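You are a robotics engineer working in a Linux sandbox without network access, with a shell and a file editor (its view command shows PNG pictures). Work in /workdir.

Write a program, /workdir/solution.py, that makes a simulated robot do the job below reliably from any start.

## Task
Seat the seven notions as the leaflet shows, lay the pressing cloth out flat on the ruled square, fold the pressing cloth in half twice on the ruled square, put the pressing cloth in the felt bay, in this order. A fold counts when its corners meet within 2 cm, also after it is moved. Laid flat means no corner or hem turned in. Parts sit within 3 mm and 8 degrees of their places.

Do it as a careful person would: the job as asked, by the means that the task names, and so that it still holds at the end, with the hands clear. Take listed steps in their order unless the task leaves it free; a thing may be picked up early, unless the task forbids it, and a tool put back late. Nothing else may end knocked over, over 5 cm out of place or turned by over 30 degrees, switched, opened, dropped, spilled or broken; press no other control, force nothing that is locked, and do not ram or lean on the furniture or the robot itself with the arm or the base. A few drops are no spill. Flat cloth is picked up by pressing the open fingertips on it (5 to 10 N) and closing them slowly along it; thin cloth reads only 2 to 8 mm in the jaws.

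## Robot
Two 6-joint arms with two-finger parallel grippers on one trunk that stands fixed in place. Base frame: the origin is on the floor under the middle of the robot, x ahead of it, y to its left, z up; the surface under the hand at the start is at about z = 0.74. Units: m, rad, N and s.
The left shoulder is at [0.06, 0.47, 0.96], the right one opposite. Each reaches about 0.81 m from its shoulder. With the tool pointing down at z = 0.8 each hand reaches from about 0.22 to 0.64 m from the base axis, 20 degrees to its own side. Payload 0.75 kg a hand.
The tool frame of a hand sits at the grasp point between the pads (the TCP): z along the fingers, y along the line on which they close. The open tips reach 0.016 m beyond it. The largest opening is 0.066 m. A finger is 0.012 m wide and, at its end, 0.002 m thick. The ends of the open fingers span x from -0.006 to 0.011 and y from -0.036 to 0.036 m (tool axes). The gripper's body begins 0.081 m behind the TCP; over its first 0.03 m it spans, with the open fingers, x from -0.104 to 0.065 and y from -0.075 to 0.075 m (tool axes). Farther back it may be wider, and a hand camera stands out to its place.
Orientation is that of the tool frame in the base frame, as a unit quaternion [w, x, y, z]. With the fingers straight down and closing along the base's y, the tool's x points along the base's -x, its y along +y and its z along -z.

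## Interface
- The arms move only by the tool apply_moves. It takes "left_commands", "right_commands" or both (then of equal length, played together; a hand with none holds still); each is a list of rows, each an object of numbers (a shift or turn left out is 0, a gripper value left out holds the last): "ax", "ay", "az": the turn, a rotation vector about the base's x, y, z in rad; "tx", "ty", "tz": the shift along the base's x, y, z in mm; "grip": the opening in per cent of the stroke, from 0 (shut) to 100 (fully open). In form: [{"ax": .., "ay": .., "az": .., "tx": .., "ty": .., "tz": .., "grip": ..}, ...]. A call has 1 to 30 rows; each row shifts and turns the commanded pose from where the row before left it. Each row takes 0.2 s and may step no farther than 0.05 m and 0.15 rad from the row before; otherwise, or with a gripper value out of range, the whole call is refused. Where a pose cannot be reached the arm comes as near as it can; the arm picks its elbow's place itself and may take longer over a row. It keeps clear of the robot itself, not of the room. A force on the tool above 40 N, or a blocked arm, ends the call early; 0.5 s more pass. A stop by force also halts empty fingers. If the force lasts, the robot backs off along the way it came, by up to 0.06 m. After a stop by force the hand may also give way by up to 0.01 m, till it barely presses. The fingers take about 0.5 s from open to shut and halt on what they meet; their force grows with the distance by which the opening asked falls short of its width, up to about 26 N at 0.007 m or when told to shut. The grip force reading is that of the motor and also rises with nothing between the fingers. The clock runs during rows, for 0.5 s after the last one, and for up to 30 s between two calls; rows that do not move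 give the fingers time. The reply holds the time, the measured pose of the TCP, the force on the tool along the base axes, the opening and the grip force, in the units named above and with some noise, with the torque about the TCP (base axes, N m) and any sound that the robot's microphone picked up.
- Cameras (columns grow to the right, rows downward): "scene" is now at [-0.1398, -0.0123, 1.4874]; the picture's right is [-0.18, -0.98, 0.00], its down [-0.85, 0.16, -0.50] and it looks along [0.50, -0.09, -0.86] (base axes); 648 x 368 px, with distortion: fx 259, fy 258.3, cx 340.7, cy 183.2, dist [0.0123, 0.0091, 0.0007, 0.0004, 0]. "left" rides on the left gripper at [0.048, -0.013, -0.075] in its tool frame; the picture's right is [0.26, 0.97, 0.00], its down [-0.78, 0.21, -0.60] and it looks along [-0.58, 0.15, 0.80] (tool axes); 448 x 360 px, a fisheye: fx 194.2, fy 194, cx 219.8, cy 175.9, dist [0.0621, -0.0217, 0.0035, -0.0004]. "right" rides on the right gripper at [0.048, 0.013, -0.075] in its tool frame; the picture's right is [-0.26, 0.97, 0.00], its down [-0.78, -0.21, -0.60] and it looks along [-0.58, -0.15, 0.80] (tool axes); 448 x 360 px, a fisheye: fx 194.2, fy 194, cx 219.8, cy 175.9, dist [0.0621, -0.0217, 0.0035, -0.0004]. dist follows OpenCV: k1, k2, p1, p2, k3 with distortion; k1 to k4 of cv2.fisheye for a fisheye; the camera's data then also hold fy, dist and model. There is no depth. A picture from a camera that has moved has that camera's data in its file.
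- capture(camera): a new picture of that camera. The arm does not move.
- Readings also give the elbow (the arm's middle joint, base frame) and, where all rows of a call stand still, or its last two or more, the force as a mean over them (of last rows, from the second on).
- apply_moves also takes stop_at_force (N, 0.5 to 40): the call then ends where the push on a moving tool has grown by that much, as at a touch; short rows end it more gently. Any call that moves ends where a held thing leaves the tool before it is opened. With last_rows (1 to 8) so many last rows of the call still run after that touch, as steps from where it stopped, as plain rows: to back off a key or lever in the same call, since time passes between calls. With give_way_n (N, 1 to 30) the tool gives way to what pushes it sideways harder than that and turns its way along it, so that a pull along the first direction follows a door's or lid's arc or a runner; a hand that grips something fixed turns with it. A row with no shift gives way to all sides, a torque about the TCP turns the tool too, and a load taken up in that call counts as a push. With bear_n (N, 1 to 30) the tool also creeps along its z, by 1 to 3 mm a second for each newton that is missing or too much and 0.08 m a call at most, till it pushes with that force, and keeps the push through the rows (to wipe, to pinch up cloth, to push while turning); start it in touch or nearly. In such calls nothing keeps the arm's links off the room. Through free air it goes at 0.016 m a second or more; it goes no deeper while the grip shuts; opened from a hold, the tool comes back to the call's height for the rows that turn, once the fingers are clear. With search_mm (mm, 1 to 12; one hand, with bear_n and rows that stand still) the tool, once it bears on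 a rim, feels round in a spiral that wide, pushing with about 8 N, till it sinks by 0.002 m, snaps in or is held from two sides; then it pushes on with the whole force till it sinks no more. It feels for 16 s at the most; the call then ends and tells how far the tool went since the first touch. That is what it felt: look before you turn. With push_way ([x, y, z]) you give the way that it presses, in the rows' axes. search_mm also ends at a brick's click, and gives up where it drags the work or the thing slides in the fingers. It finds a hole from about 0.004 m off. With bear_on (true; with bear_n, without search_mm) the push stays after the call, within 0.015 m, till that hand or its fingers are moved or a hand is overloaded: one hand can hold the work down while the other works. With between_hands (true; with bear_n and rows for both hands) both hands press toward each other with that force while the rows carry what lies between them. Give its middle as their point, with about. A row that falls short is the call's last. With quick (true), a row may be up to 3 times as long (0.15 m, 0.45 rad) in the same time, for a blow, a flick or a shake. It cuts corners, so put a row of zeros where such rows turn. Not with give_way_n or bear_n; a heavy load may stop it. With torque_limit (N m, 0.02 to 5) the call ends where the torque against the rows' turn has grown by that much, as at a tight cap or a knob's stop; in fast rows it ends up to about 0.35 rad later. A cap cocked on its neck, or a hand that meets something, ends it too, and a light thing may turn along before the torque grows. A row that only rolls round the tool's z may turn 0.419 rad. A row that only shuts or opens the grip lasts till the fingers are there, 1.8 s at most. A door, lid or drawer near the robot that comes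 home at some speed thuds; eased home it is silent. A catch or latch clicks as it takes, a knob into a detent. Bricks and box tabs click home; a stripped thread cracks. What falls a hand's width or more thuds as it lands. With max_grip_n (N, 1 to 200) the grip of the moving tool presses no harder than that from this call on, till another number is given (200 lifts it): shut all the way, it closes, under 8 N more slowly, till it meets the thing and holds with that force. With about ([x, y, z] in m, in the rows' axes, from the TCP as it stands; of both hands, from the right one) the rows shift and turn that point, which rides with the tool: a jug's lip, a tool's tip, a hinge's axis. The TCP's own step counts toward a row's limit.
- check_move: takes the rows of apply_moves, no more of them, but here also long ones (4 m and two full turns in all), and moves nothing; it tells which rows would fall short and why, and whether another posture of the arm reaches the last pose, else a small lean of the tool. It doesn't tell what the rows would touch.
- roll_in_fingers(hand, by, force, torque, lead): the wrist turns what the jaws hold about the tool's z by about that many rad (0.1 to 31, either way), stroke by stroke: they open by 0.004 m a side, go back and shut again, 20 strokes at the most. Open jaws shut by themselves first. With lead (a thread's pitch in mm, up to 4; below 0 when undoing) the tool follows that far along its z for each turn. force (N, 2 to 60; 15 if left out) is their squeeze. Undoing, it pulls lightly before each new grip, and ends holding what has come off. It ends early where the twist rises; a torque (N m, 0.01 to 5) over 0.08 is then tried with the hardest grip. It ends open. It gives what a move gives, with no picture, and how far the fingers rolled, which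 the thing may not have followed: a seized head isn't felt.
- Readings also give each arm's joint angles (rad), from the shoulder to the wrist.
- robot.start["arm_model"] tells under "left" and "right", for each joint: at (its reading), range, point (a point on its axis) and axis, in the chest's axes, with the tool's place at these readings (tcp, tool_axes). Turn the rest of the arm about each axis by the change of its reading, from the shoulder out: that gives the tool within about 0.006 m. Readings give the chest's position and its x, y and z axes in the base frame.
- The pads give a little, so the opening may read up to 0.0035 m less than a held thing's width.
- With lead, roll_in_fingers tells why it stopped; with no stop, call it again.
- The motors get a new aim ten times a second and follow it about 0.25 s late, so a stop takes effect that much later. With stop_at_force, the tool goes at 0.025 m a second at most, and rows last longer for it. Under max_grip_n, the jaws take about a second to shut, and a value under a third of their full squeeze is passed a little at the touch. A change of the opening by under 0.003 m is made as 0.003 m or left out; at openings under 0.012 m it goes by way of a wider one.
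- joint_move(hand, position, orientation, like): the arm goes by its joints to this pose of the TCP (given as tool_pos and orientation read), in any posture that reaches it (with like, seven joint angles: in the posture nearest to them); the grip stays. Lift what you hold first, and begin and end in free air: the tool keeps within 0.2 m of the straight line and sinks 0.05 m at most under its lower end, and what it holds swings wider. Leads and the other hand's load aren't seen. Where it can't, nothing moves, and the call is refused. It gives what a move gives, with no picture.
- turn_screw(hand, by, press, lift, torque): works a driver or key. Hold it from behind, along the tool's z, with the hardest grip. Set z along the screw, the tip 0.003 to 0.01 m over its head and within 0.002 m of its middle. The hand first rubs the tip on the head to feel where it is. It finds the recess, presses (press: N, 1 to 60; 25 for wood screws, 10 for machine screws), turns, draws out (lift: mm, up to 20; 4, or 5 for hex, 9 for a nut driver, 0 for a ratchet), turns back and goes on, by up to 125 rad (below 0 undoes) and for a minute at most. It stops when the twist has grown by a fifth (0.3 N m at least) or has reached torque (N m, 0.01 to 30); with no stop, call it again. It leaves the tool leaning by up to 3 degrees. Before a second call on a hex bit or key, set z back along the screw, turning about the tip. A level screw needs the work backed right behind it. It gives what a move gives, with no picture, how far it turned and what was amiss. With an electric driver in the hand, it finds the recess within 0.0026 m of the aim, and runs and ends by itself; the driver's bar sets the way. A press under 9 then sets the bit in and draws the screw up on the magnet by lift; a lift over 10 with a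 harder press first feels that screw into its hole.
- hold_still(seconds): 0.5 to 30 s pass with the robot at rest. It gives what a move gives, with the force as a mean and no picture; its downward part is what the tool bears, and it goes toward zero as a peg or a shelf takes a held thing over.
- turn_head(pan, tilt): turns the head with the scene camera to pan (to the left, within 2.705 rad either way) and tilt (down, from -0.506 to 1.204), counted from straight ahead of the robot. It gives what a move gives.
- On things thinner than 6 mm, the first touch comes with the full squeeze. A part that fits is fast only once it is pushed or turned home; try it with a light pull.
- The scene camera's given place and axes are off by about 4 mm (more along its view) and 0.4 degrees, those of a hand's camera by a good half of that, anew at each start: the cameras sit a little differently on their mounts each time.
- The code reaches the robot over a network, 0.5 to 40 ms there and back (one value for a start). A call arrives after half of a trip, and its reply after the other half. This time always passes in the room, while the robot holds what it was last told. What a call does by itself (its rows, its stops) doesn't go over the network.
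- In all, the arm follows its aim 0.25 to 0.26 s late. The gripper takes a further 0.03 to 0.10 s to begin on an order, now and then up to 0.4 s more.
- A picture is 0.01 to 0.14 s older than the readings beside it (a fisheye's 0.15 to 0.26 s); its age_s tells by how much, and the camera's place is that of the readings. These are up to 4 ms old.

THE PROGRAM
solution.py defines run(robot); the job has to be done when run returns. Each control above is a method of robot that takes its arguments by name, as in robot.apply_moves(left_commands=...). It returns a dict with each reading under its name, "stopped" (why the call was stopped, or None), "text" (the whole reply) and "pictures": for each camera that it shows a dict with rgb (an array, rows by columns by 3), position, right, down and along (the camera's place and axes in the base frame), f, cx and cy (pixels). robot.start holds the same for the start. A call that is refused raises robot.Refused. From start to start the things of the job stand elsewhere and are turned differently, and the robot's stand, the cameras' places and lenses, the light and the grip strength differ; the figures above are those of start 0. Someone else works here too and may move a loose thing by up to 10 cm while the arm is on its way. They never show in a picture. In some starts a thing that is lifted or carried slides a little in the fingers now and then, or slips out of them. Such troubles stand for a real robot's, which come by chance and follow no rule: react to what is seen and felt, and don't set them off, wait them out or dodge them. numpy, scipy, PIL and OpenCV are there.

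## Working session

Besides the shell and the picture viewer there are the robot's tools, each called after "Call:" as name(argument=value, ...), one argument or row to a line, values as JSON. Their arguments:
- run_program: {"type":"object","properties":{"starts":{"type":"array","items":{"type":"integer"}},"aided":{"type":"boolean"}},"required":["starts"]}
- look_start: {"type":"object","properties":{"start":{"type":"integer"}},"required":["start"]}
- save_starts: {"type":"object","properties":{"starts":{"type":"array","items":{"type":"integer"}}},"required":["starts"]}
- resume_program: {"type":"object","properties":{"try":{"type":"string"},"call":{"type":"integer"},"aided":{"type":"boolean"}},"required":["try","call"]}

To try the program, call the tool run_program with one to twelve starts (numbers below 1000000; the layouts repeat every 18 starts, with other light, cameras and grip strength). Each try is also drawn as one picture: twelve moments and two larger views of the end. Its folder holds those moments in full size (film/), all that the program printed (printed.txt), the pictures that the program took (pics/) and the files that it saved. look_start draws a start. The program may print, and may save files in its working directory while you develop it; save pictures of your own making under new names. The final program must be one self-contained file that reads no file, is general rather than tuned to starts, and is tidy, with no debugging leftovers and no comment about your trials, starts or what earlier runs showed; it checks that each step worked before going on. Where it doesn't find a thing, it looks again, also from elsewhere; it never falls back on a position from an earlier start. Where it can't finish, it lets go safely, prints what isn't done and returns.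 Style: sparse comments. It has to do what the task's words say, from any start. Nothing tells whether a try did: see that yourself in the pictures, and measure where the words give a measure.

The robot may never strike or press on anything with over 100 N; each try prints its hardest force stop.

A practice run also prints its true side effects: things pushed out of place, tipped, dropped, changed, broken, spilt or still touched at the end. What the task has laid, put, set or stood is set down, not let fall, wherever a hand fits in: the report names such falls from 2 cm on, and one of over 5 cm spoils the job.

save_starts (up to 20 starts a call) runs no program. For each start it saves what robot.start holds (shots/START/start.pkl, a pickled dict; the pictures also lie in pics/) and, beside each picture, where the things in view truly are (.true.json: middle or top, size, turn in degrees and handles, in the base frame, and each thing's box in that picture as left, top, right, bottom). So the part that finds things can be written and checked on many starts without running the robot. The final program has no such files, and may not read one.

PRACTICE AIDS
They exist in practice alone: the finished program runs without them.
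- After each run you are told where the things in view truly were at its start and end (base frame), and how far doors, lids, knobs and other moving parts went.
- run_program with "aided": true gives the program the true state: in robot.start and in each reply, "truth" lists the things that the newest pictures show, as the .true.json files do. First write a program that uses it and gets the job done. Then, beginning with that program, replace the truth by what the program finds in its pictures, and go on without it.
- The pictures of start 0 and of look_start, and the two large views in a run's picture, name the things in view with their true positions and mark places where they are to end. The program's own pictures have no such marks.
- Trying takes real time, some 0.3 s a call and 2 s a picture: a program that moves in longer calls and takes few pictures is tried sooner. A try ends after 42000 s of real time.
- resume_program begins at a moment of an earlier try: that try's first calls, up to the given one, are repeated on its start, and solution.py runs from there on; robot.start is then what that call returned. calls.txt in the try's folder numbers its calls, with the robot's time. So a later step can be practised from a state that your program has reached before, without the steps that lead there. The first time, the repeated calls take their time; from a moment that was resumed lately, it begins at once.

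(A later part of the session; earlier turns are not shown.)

View /workdir/view/a.png

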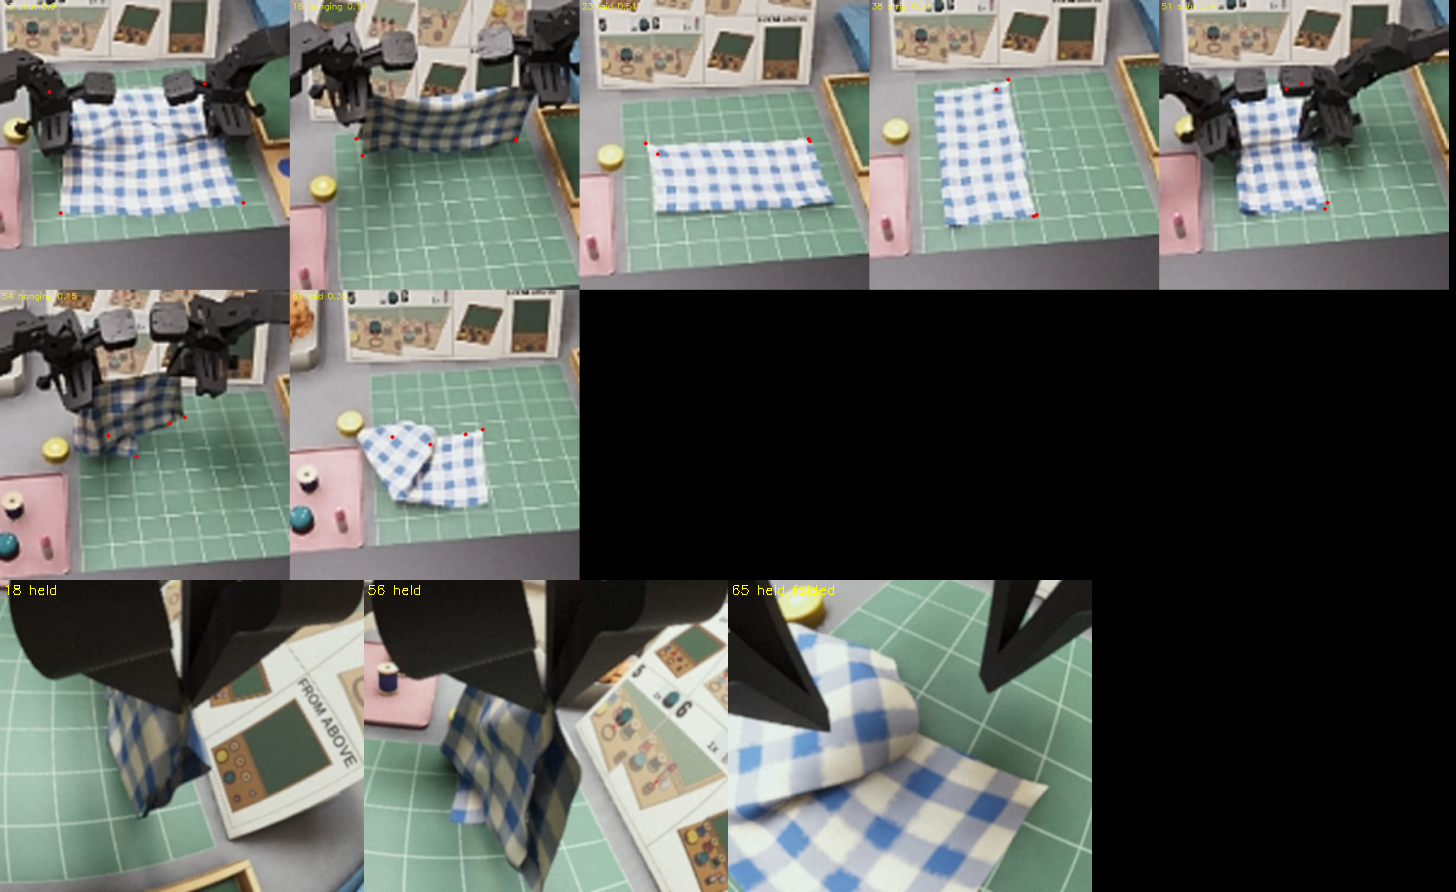

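```bash
cd /workdir && ls && wc -l src/*.py && cat src/a_geometry.py
```

```text
all.sh
both.sh
build.py
common.py
cs.py
cu.py
dev.py
devhook.py
e.py
e1.py
e10.py
e11.py
e12.py
e13.py
e14.py
e15.py
e16.py
e17.py
e18.py
e19.py
e2.py
e20.py
e21.py
e22.py
e23.py
e24.py
e25.py
e26.py
e27.py
e28.py
e29.py
e3.py
e30.py
e31.py
e32.py
e33.py
e34.py
e35.py
e36.py
e37.py
e38.py
e39.py
e4.py
e40.py
e41.py
e42.py
e43.py
e44.py
e45.py
e46.py
e47.py
e5.py
e6.py
e7.py
e8.py
e9.py
ep.py
fs.py
geo.py
hv.py
hw.py
kin.py
matfit.py
mont.py
old
p.sh
pics
plot.py
pnp0.pkl
pnp5.pkl
runs
sh.py
sheet.py
shots
solution.py
src
start0
t1.py
t_cloth.py
t_finger.py
t_hand.py
t_lim.py
tv.py
v2.sh
view
x.sh
zs.py
  269 src/a_geometry.py
  269 src/b_robot.py
  144 src/c_mat.py
  159 src/d_cloth_sight.py
  259 src/g_cloth.py
   76 src/h_fold.py
 1176 total
"""Seats the notions in the fitting tray, then spreads, folds and stows the pressing cloth."""
import copy
import itertools

import cv2
import numpy as np
from scipy import ndimage, optimize
from scipy.spatial.transform import Rotation

TABLE = 0.74
UP = np.array([0.0, 0.0, 1.0])
DOWN = np.diag([-1.0, 1.0, -1.0])


class Failed(Exception):
    pass


def unit(v):
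    v = np.asarray(v, float)
    return v / (np.linalg.norm(v, axis=-1, keepdims=True) + 1e-12)


def length(v):
    return np.linalg.norm(v, axis=-1)


def turn(rotvec):
    return cv2.Rodrigues(np.asarray(rotvec, float))[0]


def turn_between(a, b):
    return Rotation.from_matrix(b @ a.T).as_rotvec()


def heading(angle):
    return np.stack([np.cos(angle), np.sin(angle), np.zeros_like(angle)], -1)


def bearing(v):
    return np.arctan2(v[1], v[0])


def wrap(angle, period=2 * np.pi):
    return (angle + period / 2) % period - period / 2


def at_height(p, z):
    return np.array([p[0], p[1], z])


class Pose:
    def __init__(self, p, R):
        self.p, self.R = np.array(p, float), np.array(R, float)

    def __call__(self, local):
        return np.asarray(local, float) @ self.R.T + self.p

    def local(self, world):
        return (np.asarray(world, float) - self.p) @ self.R

    def __mul__(self, other):
        return Pose(self(other.p), self.R @ other.R)

    def inverse(self):
        return Pose(-self.p @ self.R, self.R.T)

    def nudged(self, twist):
        return Pose(self.p + twist[:3], turn(twist[3:]) @ self.R)

    def shifted(self, shift):
        return Pose(self.p + shift, self.R)

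    def twist_to(self, other):
        return np.r_[other.p - self.p, turn_between(self.R, other.R)]


def flat_pose(x, y, yaw, z=TABLE):
    return Pose([x, y, z], turn(UP * yaw))


class Solid:
    """A block whose upright edges are rounded, up to being a cylinder."""

    def __init__(self, pose, low, high, rounding=0.0):
        self.pose = pose * Pose(np.add(low, high) / 2, np.eye(3))
        self.half, self.rounding = np.subtract(high, low) / 2, rounding

    def gap(self, points):
        def outside(d):
            return length(np.maximum(d, 0)) + np.minimum(d.max(-1), 0)

        d = np.abs(self.pose.local(points)) - self.half
        return outside(np.stack([outside(d[..., :2] + self.rounding) - self.rounding, d[..., 2]], -1)).min()


def post(foot, radius, height):
    return Solid(Pose(foot, np.eye(3)), [-radius, -radius, -0.05], [radius, radius, height], radius)


def lattice(*axes):
    return np.array(list(itertools.product(*axes)), float)


class View:
    """One picture with its lens and the camera's pose."""

    def __init__(self, picture, gains=1.0):
        self.rgb = (np.asarray(picture["rgb"])[..., :3] * gains).astype(np.float32)
        u, _, v = np.linalg.svd(np.array([picture["right"], picture["down"], picture["along"]], float).T)
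        self.pose = Pose(picture["position"], u @ v)
        self.focal = np.array([picture["f"], picture["fy"]], float)
        self.centre = np.array([picture["cx"], picture["cy"]], float)
        self.dist = np.array(picture["dist"], float)
        self.fisheye = picture["model"] == "fisheye"

    def placed(self, pose):
        view = copy.copy(self)
        view.pose = pose
        return view

    def pixel(self, q):
        x, y, z, k = q[..., 0], q[..., 1], q[..., 2], self.dist
        if self.fisheye:
            r = np.hypot(x, y) + 1e-12
            t = np.arctan2(r, z)
            s = t * t
            d = t * (1 + s * (k[0] + s * (k[1] + s * (k[2] + s * k[3])))) / r
            u, v = x * d, y * d
        else:
            z = np.maximum(z, 0.02)
            x, y = x / z, y / z
            s = x * x + y * y
            d = 1 + s * (k[0] + s * (k[1] + s * k[4]))
            u = x * d + 2 * k[2] * x * y + k[3] * (s + 2 * x * x)
            v = y * d + k[2] * (s + 2 * y * y) + 2 * k[3] * x * y
        return np.stack([u, v], -1) * self.focal + self.centre

    def project(self, points):
        return self.pixel(self.pose.local(points))

    def ray(self, uv):
        m, k = (np.asarray(uv, float) - self.centre) / self.focal, self.dist
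        if self.fisheye:
            d = length(m) + 1e-12
            t = d
            for _ in range(8):
                s = t * t
                t = d / (1 + s * (k[0] + s * (k[1] + s * (k[2] + s * k[3]))))
            q = np.concatenate([m * (np.sin(t) / d)[..., None], np.cos(t)[..., None]], -1)
        else:
            q = np.concatenate([m, np.ones(m.shape[:-1] + (1,))], -1)
            for _ in range(6):
                q[..., :2] -= (self.pixel(q) - uv) / self.focal
        return unit(q) @ self.pose.R.T

    def on_level(self, uv, z):
        ray = self.ray(uv)
        return self.pose.p + ray * ((z - self.pose.p[2]) / ray[..., 2])[..., None]


def sample(image, uv):
    flat = np.asarray(uv, np.float32).reshape(-1, 2)
    width = 1024
    padded = np.zeros((-(-len(flat) // width) * width, 2), np.float32)
    padded[:len(flat)] = flat
    values = cv2.remap(image, padded.reshape(-1, width, 2), None, cv2.INTER_LINEAR)
    return values.reshape((-1,) + image.shape[2:])[:len(flat)].reshape(np.shape(uv)[:-1] + image.shape[2:])


def blur(image, sigma):
    return cv2.GaussianBlur(np.asarray(image, np.float32), (0, 0), sigma)


def disc(radius):
    return cv2.getStructuringElement(cv2.MORPH_ELLIPSE, (2 * radius + 1, 2 * radius + 1))


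class Plan:
    """A level raster seen from above: rows run along x, columns along y."""

    def __init__(self, xs, ys, cell, z=TABLE):
        self.origin, self.cell, self.z = np.array([xs[0], ys[0]]), cell, z
        x, y = np.meshgrid(np.arange(xs[0], xs[1], cell), np.arange(ys[0], ys[1], cell), indexing="ij")
        self.points = np.stack([x, y, np.full_like(x, z)], -1)

    def draw(self, view, image=None):
        return sample(view.rgb if image is None else image, view.project(self.points))

    def index(self, points):
        return ((np.asarray(points)[..., :2] - self.origin) / self.cell)[..., ::-1]

    def point(self, index):
        xy = np.asarray(index, float)[..., ::-1] * self.cell + self.origin
        return np.concatenate([xy, np.full(xy.shape[:-1] + (1,), self.z)], -1)


def segment(a, b, count):
    a, b = np.array(a, float), np.array(b, float)
    points = a + (b - a) * ((np.arange(count) + 0.5) / count)[:, None]
    return points, np.tile(unit(b - a), (count, 1))


def circle(centre, radius, count):
    angles = (np.arange(count) + 0.5) * 2 * np.pi / count
    return np.array(centre, float) + radius * heading(angles), heading(angles + np.pi / 2)


def joined(curves):
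    return tuple(np.concatenate(part) for part in zip(*curves))


class Fit:
    """Moves a model's curves onto the peaks of a response that is searched across them.

    curves(x) gives pixels and pixels a little farther along; response(uv) rates profiles,
    which run to the right of the curves as the picture shows them.
    """

    def __init__(self, curves, response, spread, spans, start=None, least=0.04, noise=0.3):
        prior = np.diag(1 / np.square(spread))
        self.x = np.zeros(len(spread)) if start is None else np.array(start, float)
        self.info = prior * 0
        for span in spans:
            uv, ahead = curves(self.x)
            normal = unit(ahead - uv)[:, ::-1] * [-1, 1]
            steps = np.arange(-span - 3, span + 3.01, 0.5)
            offset, self.strength = self.peaks(response(uv[:, None] + normal[:, None] * steps[:, None]), steps, span)
            found = self.strength > least
            aim = (uv * normal).sum(1) + offset
            for _ in range(3):
                miss = (curves(self.x)[0] * normal).sum(1) - aim
                slope = np.stack([((curves(self.x + 1e-5 * e)[0] * normal).sum(1) - aim - miss) / 1e-5
                                  for e in np.eye(len(spread))], 1)
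                weight = found / (1 + (miss / max(0.5, span / 4)) ** 2) ** (1 if span > 3 else 2) / noise ** 2
                self.info = slope.T @ (slope * weight[:, None])
                self.x = self.x - np.linalg.solve(self.info + prior, slope.T @ (weight * miss) + prior @ self.x)
        self.miss = np.where(found, (curves(self.x)[0] * normal).sum(1) - aim, np.inf)
        self.good = np.abs(self.miss) < 0.8
        self.sigma = np.sqrt(np.diag(np.linalg.inv(self.info + prior)))

    @staticmethod
    def peaks(profiles, steps, span):
        left, mid, right, steps = profiles[:, :-2], profiles[:, 1:-1], profiles[:, 2:], steps[1:-1]
        rating = np.where((mid >= left) & (mid >= right) & (np.abs(steps) <= span), mid, 0)
        best = (np.arange(len(mid)), np.argmax(rating * np.exp(-0.5 * (steps / span) ** 2), 1))
        bend = np.minimum(left[best] - 2 * mid[best] + right[best], -1e-9)
        return steps[best[1]] + np.clip(0.25 * (left[best] - right[best]) / bend, -0.5, 0.5), rating[best]


def rise(profiles):
    return 4 * ndimage.gaussian_filter1d(profiles, 2.0, axis=1, order=1, mode="nearest")


def descend(misses, x, step=0.1, rounds=8):
    """Damped least squares over unknowns of about unit size."""
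    miss, damping = misses(x), 0.01
    for _ in range(rounds):
        slope = np.stack([(misses(x + step * e) - miss) / step for e in np.eye(len(x))], 1)
        for _ in range(4):
            trial = x - np.linalg.solve(slope.T @ slope + damping * np.eye(len(x)), slope.T @ miss)
            after = misses(trial)
            if after @ after < miss @ miss:
                x, miss, damping = trial, after, damping / 3
                break
            damping *= 6
        else:
            break
    return x, miss @ miss
```

```bash
cd /workdir && cat src/b_robot.py src/c_mat.py
```

```text
JOINTS = [0, 1, 3, 4, 5, 6]
PLAY = np.array([5.0, 10.0, 9.0, 1.0, 2.0, 2.0]) * 1e-3
STIFFNESS = np.array([60.0, 220.0, 250.0, 25.0, 25.0, 10.0])
# Joint zeros, sag of shoulder and elbow, tool offset, base offset and base yaw.
ARM_SPREAD = np.r_[np.radians([1.5, 1, 1, 4, 3, 3]), 0.01, 0.02, [0.001] * 3, [0.006] * 3, 0.006, 0.006, 0.002, 0.006]
DRAG = 0.45
PAD = np.array([0.003, 0.0, 0.0])
TIP = 0.016
OPENING = 0.066
REACH = 0.575
FINGER_OUTLINE = np.array([[-0.0115, 0.0356, -0.0141], [-0.0009, 0.0326, 0.0153],
                           [0.0089, 0.0329, 0.016], [0.0119, 0.0438, -0.0027]])
BODY = np.array([[[-0.04, -0.075, -0.12], [0.04, 0.075, -0.081]], [[-0.04, -0.04, -0.23], [0.062, 0.04, -0.065]],
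                 [[-0.107, -0.035, -0.18], [0, 0.035, -0.095]]])
PLATFORM = Solid(flat_pose(0, 0, 0), [-0.5, -0.8, -0.2], [0.172, 0.8, 0.095])


def hand_points(width):
    """Points on the fingers and on the gripper's body, in the frame of the pads."""
    back, across, outer, side = lattice(np.r_[0:0.04:0.004, 0.04:0.1:0.01], [0, 0.5, 1], [0, 0.5, 1], [-1, 1]).T
    fingers = np.c_[(0.006 + 0.15 * back) * across - (0.004 + 0.36 * back) * (1 - across),
                    side * (width / 2 + outer * np.minimum(0.002 + 0.48 * back, 0.042)), TIP - back]
    return np.concatenate([fingers] + [lattice(*(np.linspace(a, b, n) for a, b, n in zip(*box, (7, 7, 3)))) for box in BODY])


def hand_solids(pose):
    return [Solid(pose, *box) for box in BODY]


def clearance(pose, width, solids):
    points = pose(hand_points(width))
    return min(solid.gap(points) for solid in solids)


def tool_axes(yaw, lean=(0.0, 0.0)):
    """Fingers down with the camera looking toward yaw, then leaning so that they point along lean."""
    return turn([lean[1], -lean[0], 0.0]) @ turn(UP * yaw) @ DOWN


def yaw_and_lean(R):
    angle = np.arccos(np.clip(-R[2, 2], -1, 1))
    lean = unit(R[:2, 2]) * angle
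    return bearing(-(turn([-lean[1], lean[0], 0.0]) @ R)[:, 0]), lean


class Arm:
    """An arm whose true pose is learnt from its camera; poses are those of the middle of its pads."""

    def __init__(self, name, start):
        model, chest = start["arm_model"][name], np.array(start["chest position"])
        self.name, self.side = name, 1 if name == "left" else -1
        self.zero = np.array(model["at"])[JOINTS]
        self.limits = np.array(model["range"])[JOINTS]
        self.pivots = np.array(model["point"])[JOINTS] + chest
        self.axes = unit(np.array(model["axis"])[JOINTS])
        u, _, v = np.linalg.svd(np.array(model["tool_axes"]).T)
        self.rest = Pose(np.array(model["tcp"]) + chest, u @ v)
        self.shoulder = self.pivots[1]
        self.errors, self.doubt = np.zeros(len(ARM_SPREAD)), np.diag(ARM_SPREAD ** 2)
        self.mount_error = np.zeros(3)
        self.slack, self.strain = np.zeros(6), np.zeros(6)
        self.read(start)

    def read(self, reply):
        w, x, y, z = reply[self.name + "_orientation"]
        self.reading = Pose(reply[self.name + "_tool_pos"], Rotation.from_quat([x, y, z, w]).as_matrix())
        angles = np.array(reply[self.name + "_joint angles"])[JOINTS]
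        self.q = self.solve(self.reading, angles, lambda q: self.nominal(q)[0])
        self.pose = self.true(self.q)
        self.width = reply[self.name + "_grip_width"]
        self.force = np.array(reply[self.name + "_force"])

    def nominal(self, q):
        R, t, axes, pivots = np.eye(3), np.zeros(3), [], []
        for axis, pivot, angle in zip(self.axes, self.pivots, q - self.zero):
            axes.append(R @ axis)
            pivots.append(R @ pivot + t)
            R = R @ turn(axis * angle)
            t = pivots[-1] - R @ pivot
        pose = Pose(t, R) * self.rest
        return pose, np.vstack([np.cross(axes, pose.p - np.array(pivots)).T, np.array(axes).T])

    def true(self, q, errors=None):
        e = self.errors if errors is None else errors
        bent = q + e[:6]
        bent[1:3] += e[6:8] * self.nominal(q)[1][2, 1:3]
        return Pose(e[14:17], turn(UP * e[17])) * self.nominal(bent)[0] * Pose(e[8:11] + PAD, turn(e[11:14]))

    def solve(self, goal, q, forward=None):
        forward = forward or self.true
        for _ in range(12):
            miss = forward(q).twist_to(goal)
            if length(miss) < 2e-5:
                break
            J = self.nominal(q)[1]
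            q = q + np.clip(np.linalg.solve(J.T @ J + 1e-5 * np.eye(6), J.T @ miss), -0.4, 0.4)
        return q

    def learn(self, twist, info):
        slope = np.stack([self.pose.twist_to(self.true(self.q, self.errors + 1e-5 * e)) / 1e-5
                          for e in np.eye(len(self.errors))], 1)
        info = info @ np.linalg.inv(np.eye(6) + np.diag([0.0005 ** 2] * 3 + [0.002 ** 2] * 3) @ info)
        self.doubt = np.linalg.inv(np.linalg.inv(self.doubt) + slope.T @ info @ slope)
        self.errors = self.errors + self.doubt @ slope.T @ info @ twist
        self.doubt += np.diag((ARM_SPREAD / 50) ** 2)
        self.pose = self.true(self.q)

    def outward(self, p):
        return bearing(np.asarray(p)[:2] - self.shoulder[:2])

    def lean_to_reach(self, p, limit=REACH):
        """The least outward lean with which the pads get to p."""
        way = heading(self.outward(p))
        for angle in np.radians(np.arange(0, 90, 1.0)):
            if length(p - 0.2 * (way * np.sin(angle) - UP * np.cos(angle)) - self.shoulder) < limit:
                break
        return way[:2] * angle

    def over(self, p, yaw=None):
        p = np.array(p, float)
        return Pose(p, tool_axes(self.outward(p) if yaw is None else yaw, self.lean_to_reach(p)))

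    def reaches(self, pose, limit=REACH + 0.008):
        return length(pose([0, 0, -0.2]) - self.shoulder) < limit

    def between(self, a, b, part):
        (yaw_a, lean_a), (yaw_b, lean_b) = yaw_and_lean(a.R), yaw_and_lean(b.R)
        yaw_a, yaw_b = (self.outward(p) + wrap(yaw - self.outward(p)) for p, yaw in ((a.p, yaw_a), (b.p, yaw_b)))
        return Pose(a.p + (b.p - a.p) * part, tool_axes(yaw_a + (yaw_b - yaw_a) * part, lean_a + (lean_b - lean_a) * part))

    def rows(self, poses, loads):
        """Rows through these poses that press down with these loads and allow for friction in the joints and below."""
        rows, q, slack = [], self.q, self.slack
        last = self.nominal(q + slack + self.strain)[0]
        for pose, before, load in zip(poses, poses[:1] + poses, loads):
            ahead = self.solve(pose, q)
            slack = np.clip(slack + np.clip(8 * (ahead - q), -1.2 * PLAY, 1.2 * PLAY), -PLAY, PLAY)
            J = self.nominal(ahead)[1][:3]
            way = (pose.p - before.p) * [1, 1, 0]
            self.strain = load * (DRAG * way / max(length(way), 0.002) - UP) @ J / STIFFNESS
            q, command = ahead, self.nominal(ahead + slack + self.strain)[0]
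            step = last.twist_to(command)
            step /= max(1, length(step[:3]) / 0.049, length(step[3:]) / 0.148)
            last = last.nudged(step)
            rows.append(dict(zip(("tx", "ty", "tz", "ax", "ay", "az"), map(float, step * [1e3, 1e3, 1e3, 1, 1, 1]))))
        return rows, q + slack


class Rig:
    def __init__(self, robot):
        self.robot = robot
        self.left, self.right = self.arms = [Arm(name, robot.start) for name in ("left", "right")]
        self.scene_fix = Pose(np.zeros(3), np.eye(3))
        self.gains = {camera: np.ones(3) for camera in ("scene", "left", "right")}
        self.mat = None
        self.fixtures = []
        self.cloth_y = 0.0

    def take(self, reply):
        for arm in self.arms:
            arm.read(reply)
            if reply["stopped"]:
                arm.slack, arm.strain = np.zeros(6), np.zeros(6)
        self.reply = reply
        return not reply["stopped"] and "out of reach" not in reply["text"]

    def play(self, paths, grips=None, loads=0.0, **options):
        """Runs one pose a row for each arm; False if the call stopped or fell short."""
        count = len(next(iter(paths.values())))
        for first in range(0, count, 30):
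            commands, aims = {}, {}
            for arm, poses in paths.items():
                rows, aims[arm] = arm.rows(poses[first:first + 30], np.broadcast_to(loads, count)[first:])
                if grips and arm in grips:
                    for row, width in zip(rows, np.broadcast_to(grips[arm], count)[first:]):
                        row["grip"] = float(np.clip(100 * width / OPENING, 0, 100))
                commands[arm.name + "_commands"] = rows
            done = self.take(self.robot.apply_moves(**commands, **options))
            for arm, aim in aims.items():
                arm.slack, arm.strain = np.clip(aim - arm.q, -PLAY, PLAY) * done, arm.strain * done
            if not done:
                return False
        return True

    def move(self, routes, step=0.03, grips=None, **options):
        """Takes the arms together along lists of waypoints, easing in and out."""
        routes = {arm: [arm.pose] + (route if isinstance(route, list) else [route]) for arm, route in routes.items()}
        legs = []
        for i in range(len(next(iter(routes.values()))) - 1):
            size = 1e-4
            for arm, route in routes.items():
                swing = 4 * length(route[i].twist_to(arm.between(route[i], route[i + 1], 0.25))[3:])
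                size = max(size, length(route[i + 1].p - route[i].p) / step, swing / min(0.11, 8 * step))
            legs.append(size)
        marks = np.r_[0, np.cumsum(legs)]
        speeds = np.ones(int(np.ceil(marks[-1])))
        if marks[-1] * step > 0.012 and step > 0.006:
            speeds = np.r_[0.4, speeds, 0.5, 0.2, 0.05]
        places = np.interp(np.cumsum(speeds) / speeds.sum() * marks[-1], marks, np.arange(len(marks)))
        paths = {arm: [arm.between(route[i], route[i + 1], t - i) for t in places for i in [min(int(t), len(legs) - 1)]]
                 for arm, route in routes.items()}
        return self.play(paths, grips, **options)

    def settle(self, goals, within=0.001, tries=8):
        for _ in range(tries):
            misses = {arm: arm.pose.twist_to(goal) for arm, goal in goals.items()}
            off = {arm: goals[arm] for arm, miss in misses.items() if length(miss[:3]) > within or length(miss[3:]) > 0.015}
            if not off:
                return True
            if not self.move(off, step=0.01):
                return False
        return False

    def go(self, arm, route, step=0.03, width=None, within=0.004):
        route = route if isinstance(route, list) else [route]
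        done = self.move({arm: route}, step, None if width is None else {arm: width})
        if done:
            self.settle({arm: route[-1]}, within)
        return done

    def grip(self, widths, rows=1, **options):
        """Takes the fingers to these openings, evenly over the rows."""
        commands = {arm.name + "_commands": [{"grip": float(np.clip(100 * w / OPENING, 0, 100))}
                                             for w in np.linspace(arm.width, width, rows + 1)[1:]]
                    for arm, width in widths.items()}
        return self.take(self.robot.apply_moves(**commands, **options))

    def let_go(self, arms, width, rows=3):
        for _ in range(3):
            self.grip({arm: width for arm in arms}, rows)
            if all(arm.width > width - 0.004 for arm in arms):
                return

    def pause(self, seconds=0.5):
        self.take(self.robot.hold_still(seconds=seconds))

    def look(self, arm):
        self.pause()
        view = View(self.robot.capture(camera=arm.name)["pictures"][arm.name], self.gains[arm.name])
        view.mount = (arm.reading.inverse() * view.pose).shifted(-PAD - arm.mount_error)
        return view.placed(arm.pose * view.mount)

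    def scene(self):
        view = View(self.robot.capture(camera="scene")["pictures"]["scene"], self.gains["scene"])
        return view.placed(self.scene_fix * view.pose)

    def park(self, *arms):
        routes = {}
        for arm in arms:
            rest = arm.over([0.33, arm.side * 0.5, 1.02], 0.0)
            if length(rest.p - arm.pose.p) > 0.03:
                routes[arm] = [arm.pose.shifted(UP * np.clip(0.9 - arm.pose.p[2], 0, 0.2)), rest]
        if routes:
            self.move(routes, step=0.035)


def fingers_offset(view):
    """How far the open fingers lie from where the camera's given mount puts them."""
    curves = []
    for side in (1, -1):
        corners = FINGER_OUTLINE * [1, side, 1] - PAD
        for a, b, count in zip(corners, corners[1:], (14, 6, 14)):
            ends = [a + (b - a) * 0.15, b - (b - a) * 0.15]
            curves.append(segment(*ends[::-side], count))
    points, along = joined(curves)
    view, grey = view.placed(view.mount), view.rgb.mean(-1) / 255
    fit = Fit(lambda x: (view.project(points + x), view.project(points + x + 1e-4 * along)),
              lambda uv: rise(sample(grey, uv)), [0.003] * 3, [12, 8, 4, 2], least=0.08)
    return fit.x if fit.good.mean() > 0.7 else None
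MAT = np.array([0.36, 0.38])
MAT_COLOUR = np.array([0.81, 1.0, 0.89])
MAT_LINES = joined([segment(*(np.array([[t, -0.5, 0], [t, 0.5, 0]])[:, order] * np.r_[MAT, 1]), 32)
                    for t in np.arange(-3, 4) / 8 for order in ([0, 1, 2], [1, 0, 2])])


def ruled_lines(rgb, size=7):
    """Where a picture is green, and how strongly pale lines stand out on that green."""
    smooth = blur(rgb, 0.8)
    ground = cv2.morphologyEx(smooth, cv2.MORPH_OPEN, np.ones((size, size), np.uint8))
    r, g, b = np.moveaxis(ground, -1, 0)
    green = ((g > 1.02 * r) & (g > 1.02 * b) & (2 * g > 1.1 * (r + b)) & (g > 60) & (r > 0.55 * g)).astype(np.float32)
    return green, (smooth[..., 0] - r) / (g + 20) * cv2.erode(green, np.ones((3, 3), np.uint8))


def along_ridges(ridges):
    return lambda uv: ndimage.gaussian_filter1d(sample(ridges, uv), 1.5, axis=1)


def find_mat(view):
    green, ridges = ruled_lines(view.rgb, 5)
    plan = Plan((0.0, 0.95), (-0.7, 0.5), 0.004)
    seen = plan.draw(view, green)
    lines = blur(np.clip(plan.draw(view, ridges) / 0.05, 0, 1), 1.0)
    stencil = Plan((-0.26, 0.261), (-0.26, 0.261), 0.004)
    best = (0, None)
    for yaw in np.radians(np.arange(-30, 31, 2)):
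        local = flat_pose(0, 0, yaw).local(stencil.points)[..., :2] / MAT
        edge = np.abs(local).max(-1)
        area = np.where(edge < 0.5, 1, -1.0 * (edge < 0.55)).astype(np.float32)
        ruled = ((np.abs(wrap(local, 1 / 8)).min(-1) < 0.01) & (edge < 0.48)).astype(np.float32)
        rating = cv2.filter2D(seen, -1, area, borderType=0) + cv2.filter2D(lines, -1, ruled, borderType=0)
        _, top, _, place = cv2.minMaxLoc(rating)
        if top > best[0]:
            best = (top, np.r_[plan.point(place)[:2], yaw])
    if best[0] < 3000:
        return None
    points, along = MAT_LINES

    def curves(x):
        mat = flat_pose(*(best[1] + x))
        return view.project(mat(points)), view.project(mat(points + 1e-4 * along))

    fit = Fit(curves, along_ridges(ridges), [0.01, 0.01, 0.05], [4, 3, 2], least=0.015)
    return flat_pose(*(best[1] + fit.x)) if np.isfinite(fit.miss).sum() > 120 else None


def fit_on_mat(view, mat, pivot, spread, spans, start=None):
    """The twist about the pivot that brings a view's camera into line with the mat's ruling."""
    points, along = mat(MAT_LINES[0]), MAT_LINES[1] @ mat.R.T
    hold = Pose(pivot, np.eye(3))
    mount = hold.inverse() * view.pose

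    def curves(x):
        moved = view.placed(hold.nudged(x) * mount)
        return moved.project(points), moved.project(points + 1e-4 * along)

    if not hasattr(view, "ridges"):
        view.green, view.ridges = ruled_lines(view.rgb, 7 if view.fisheye else 5)
    fit = Fit(curves, along_ridges(view.ridges), spread, spans, start, least=0.03 if view.fisheye else 0.015)
    fit.view = view.placed(hold.nudged(fit.x) * mount)
    return fit


def first_fit_on_mat(view, mat, pivot):
    """As fit_on_mat, for an arm that may be several degrees off."""
    view.green, view.ridges = ruled_lines(view.rgb)
    near = blur(np.clip(view.ridges / 0.1, 0, 1), 3)
    cells = (np.array(list(itertools.product(range(-5, 5), range(-5, 5)))) + 0.5) / 8
    centres, inside = mat(np.c_[cells * MAT, np.zeros(len(cells))]), np.abs(cells).max(1) < 0.5
    hold, points = Pose(pivot, np.eye(3)), mat(MAT_LINES[0])
    mount = hold.inverse() * view.pose

    def on_green(moved):
        return sample(view.green, moved.project(centres)) @ np.where(inside, 1, -1)

    def rating(x):
        moved = view.placed(hold.nudged(x) * mount)
        return sample(near, moved.project(points)).sum() + on_green(moved)

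    shifts = [np.zeros(3)] + [0.012 * heading(a) for a in np.arange(4) * np.pi / 2]
    starts = [np.r_[shift, np.radians(angles)] for shift in shifts
              for angles in itertools.product(np.arange(-9, 10, 3), repeat=3)]
    fits = [fit_on_mat(view, mat, pivot, [0.015] * 3 + [0.1] * 3, [12, 8, 5, 3, 2], x)
            for x in sorted(starts, key=rating)[-8:]]
    return max(fits, key=lambda fit: fit.good.sum() + 5 * on_green(fit.view) - 4 * (length(fit.x[:3]) / 0.008) ** 2)


def look_on_mat(rig, arm):
    """A picture whose camera is placed by the mat's ruling, from which the arm learns too."""
    view = rig.look(arm)
    fit = fit_on_mat(view, rig.mat, arm.pose.p, [0.004] * 3 + [0.02] * 3, [10, 6, 3, 2])
    fit.view.sure = fit.good.sum() > 70 and fit.good.sum() > 0.7 * np.isfinite(fit.miss).sum()
    if not fit.view.sure:
        view.sure = False
        return view
    arm.learn(fit.x, fit.info)
    return fit.view


def white_balance(view, mat):
    cells = (np.array(list(itertools.product(range(-4, 4), repeat=2))) + 0.5) / 8
    uv = view.project(mat(np.c_[cells * MAT, np.zeros(len(cells))]))
    colour = np.median(sample(view.rgb, uv)[sample(view.green, uv) > 0.9], 0)
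    return MAT_COLOUR * colour[1] / colour


def calibrate_scene(rig):
    for pan, tilt in ((-0.1, 0.9), (-0.25, 1.0), (0.1, 1.0), (-0.1, 0.75)):
        rig.take(rig.robot.turn_head(pan=pan, tilt=tilt))
        rig.pause()
        view = rig.scene()
        rig.mat = find_mat(view)
        if rig.mat is not None:
            fit = fit_on_mat(view, rig.mat, view.pose.p, [0.005, 0.005, 0.008] + [0.007] * 3, [3, 2, 2])
            rig.scene_fix = fit.view.pose * view.pose.inverse()
            rig.gains["scene"] = white_balance(fit.view, rig.mat)
            return fit.view
    raise Failed("the ruled square was not found")


def calibrate_arm(rig, arm):
    x, y = rig.mat.p[:2]
    near = np.clip(y + arm.side * 0.1, -0.3, 0.04) if arm.side < 0 else max(y + 0.12, 0.0)
    stations = [(x - 0.06, near, 0.97, -0.5), (x - 0.08, near - 0.03 * arm.side, 0.9, 0.0), (x, near, 0.9, -0.9)]
    known = 0
    for *p, swing in stations + [(a, b, c + 0.03, d + 0.3) for a, b, c, d in stations]:
        rig.go(arm, arm.over(p, arm.outward(p) - arm.side * swing), width=OPENING, within=0.02)
        if known:
            known += look_on_mat(rig, arm).sure
        else:
            view = rig.look(arm)
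            offset = fingers_offset(view)
            if offset is None:
                continue
            view.mount = view.mount.shifted(-offset)
            fit = first_fit_on_mat(view.placed(arm.pose * view.mount), rig.mat, arm.pose.p)
            if fit.good.sum() > 150 and length(fit.x[:3]) < 0.028:
                arm.mount_error, known = offset, 1
                arm.learn(fit.x, fit.info)
                rig.gains[arm.name] = white_balance(fit.view, rig.mat)
        if known == 3:
            return
    raise Failed(f"the {arm.name} camera could not be matched to the ruled square")
```

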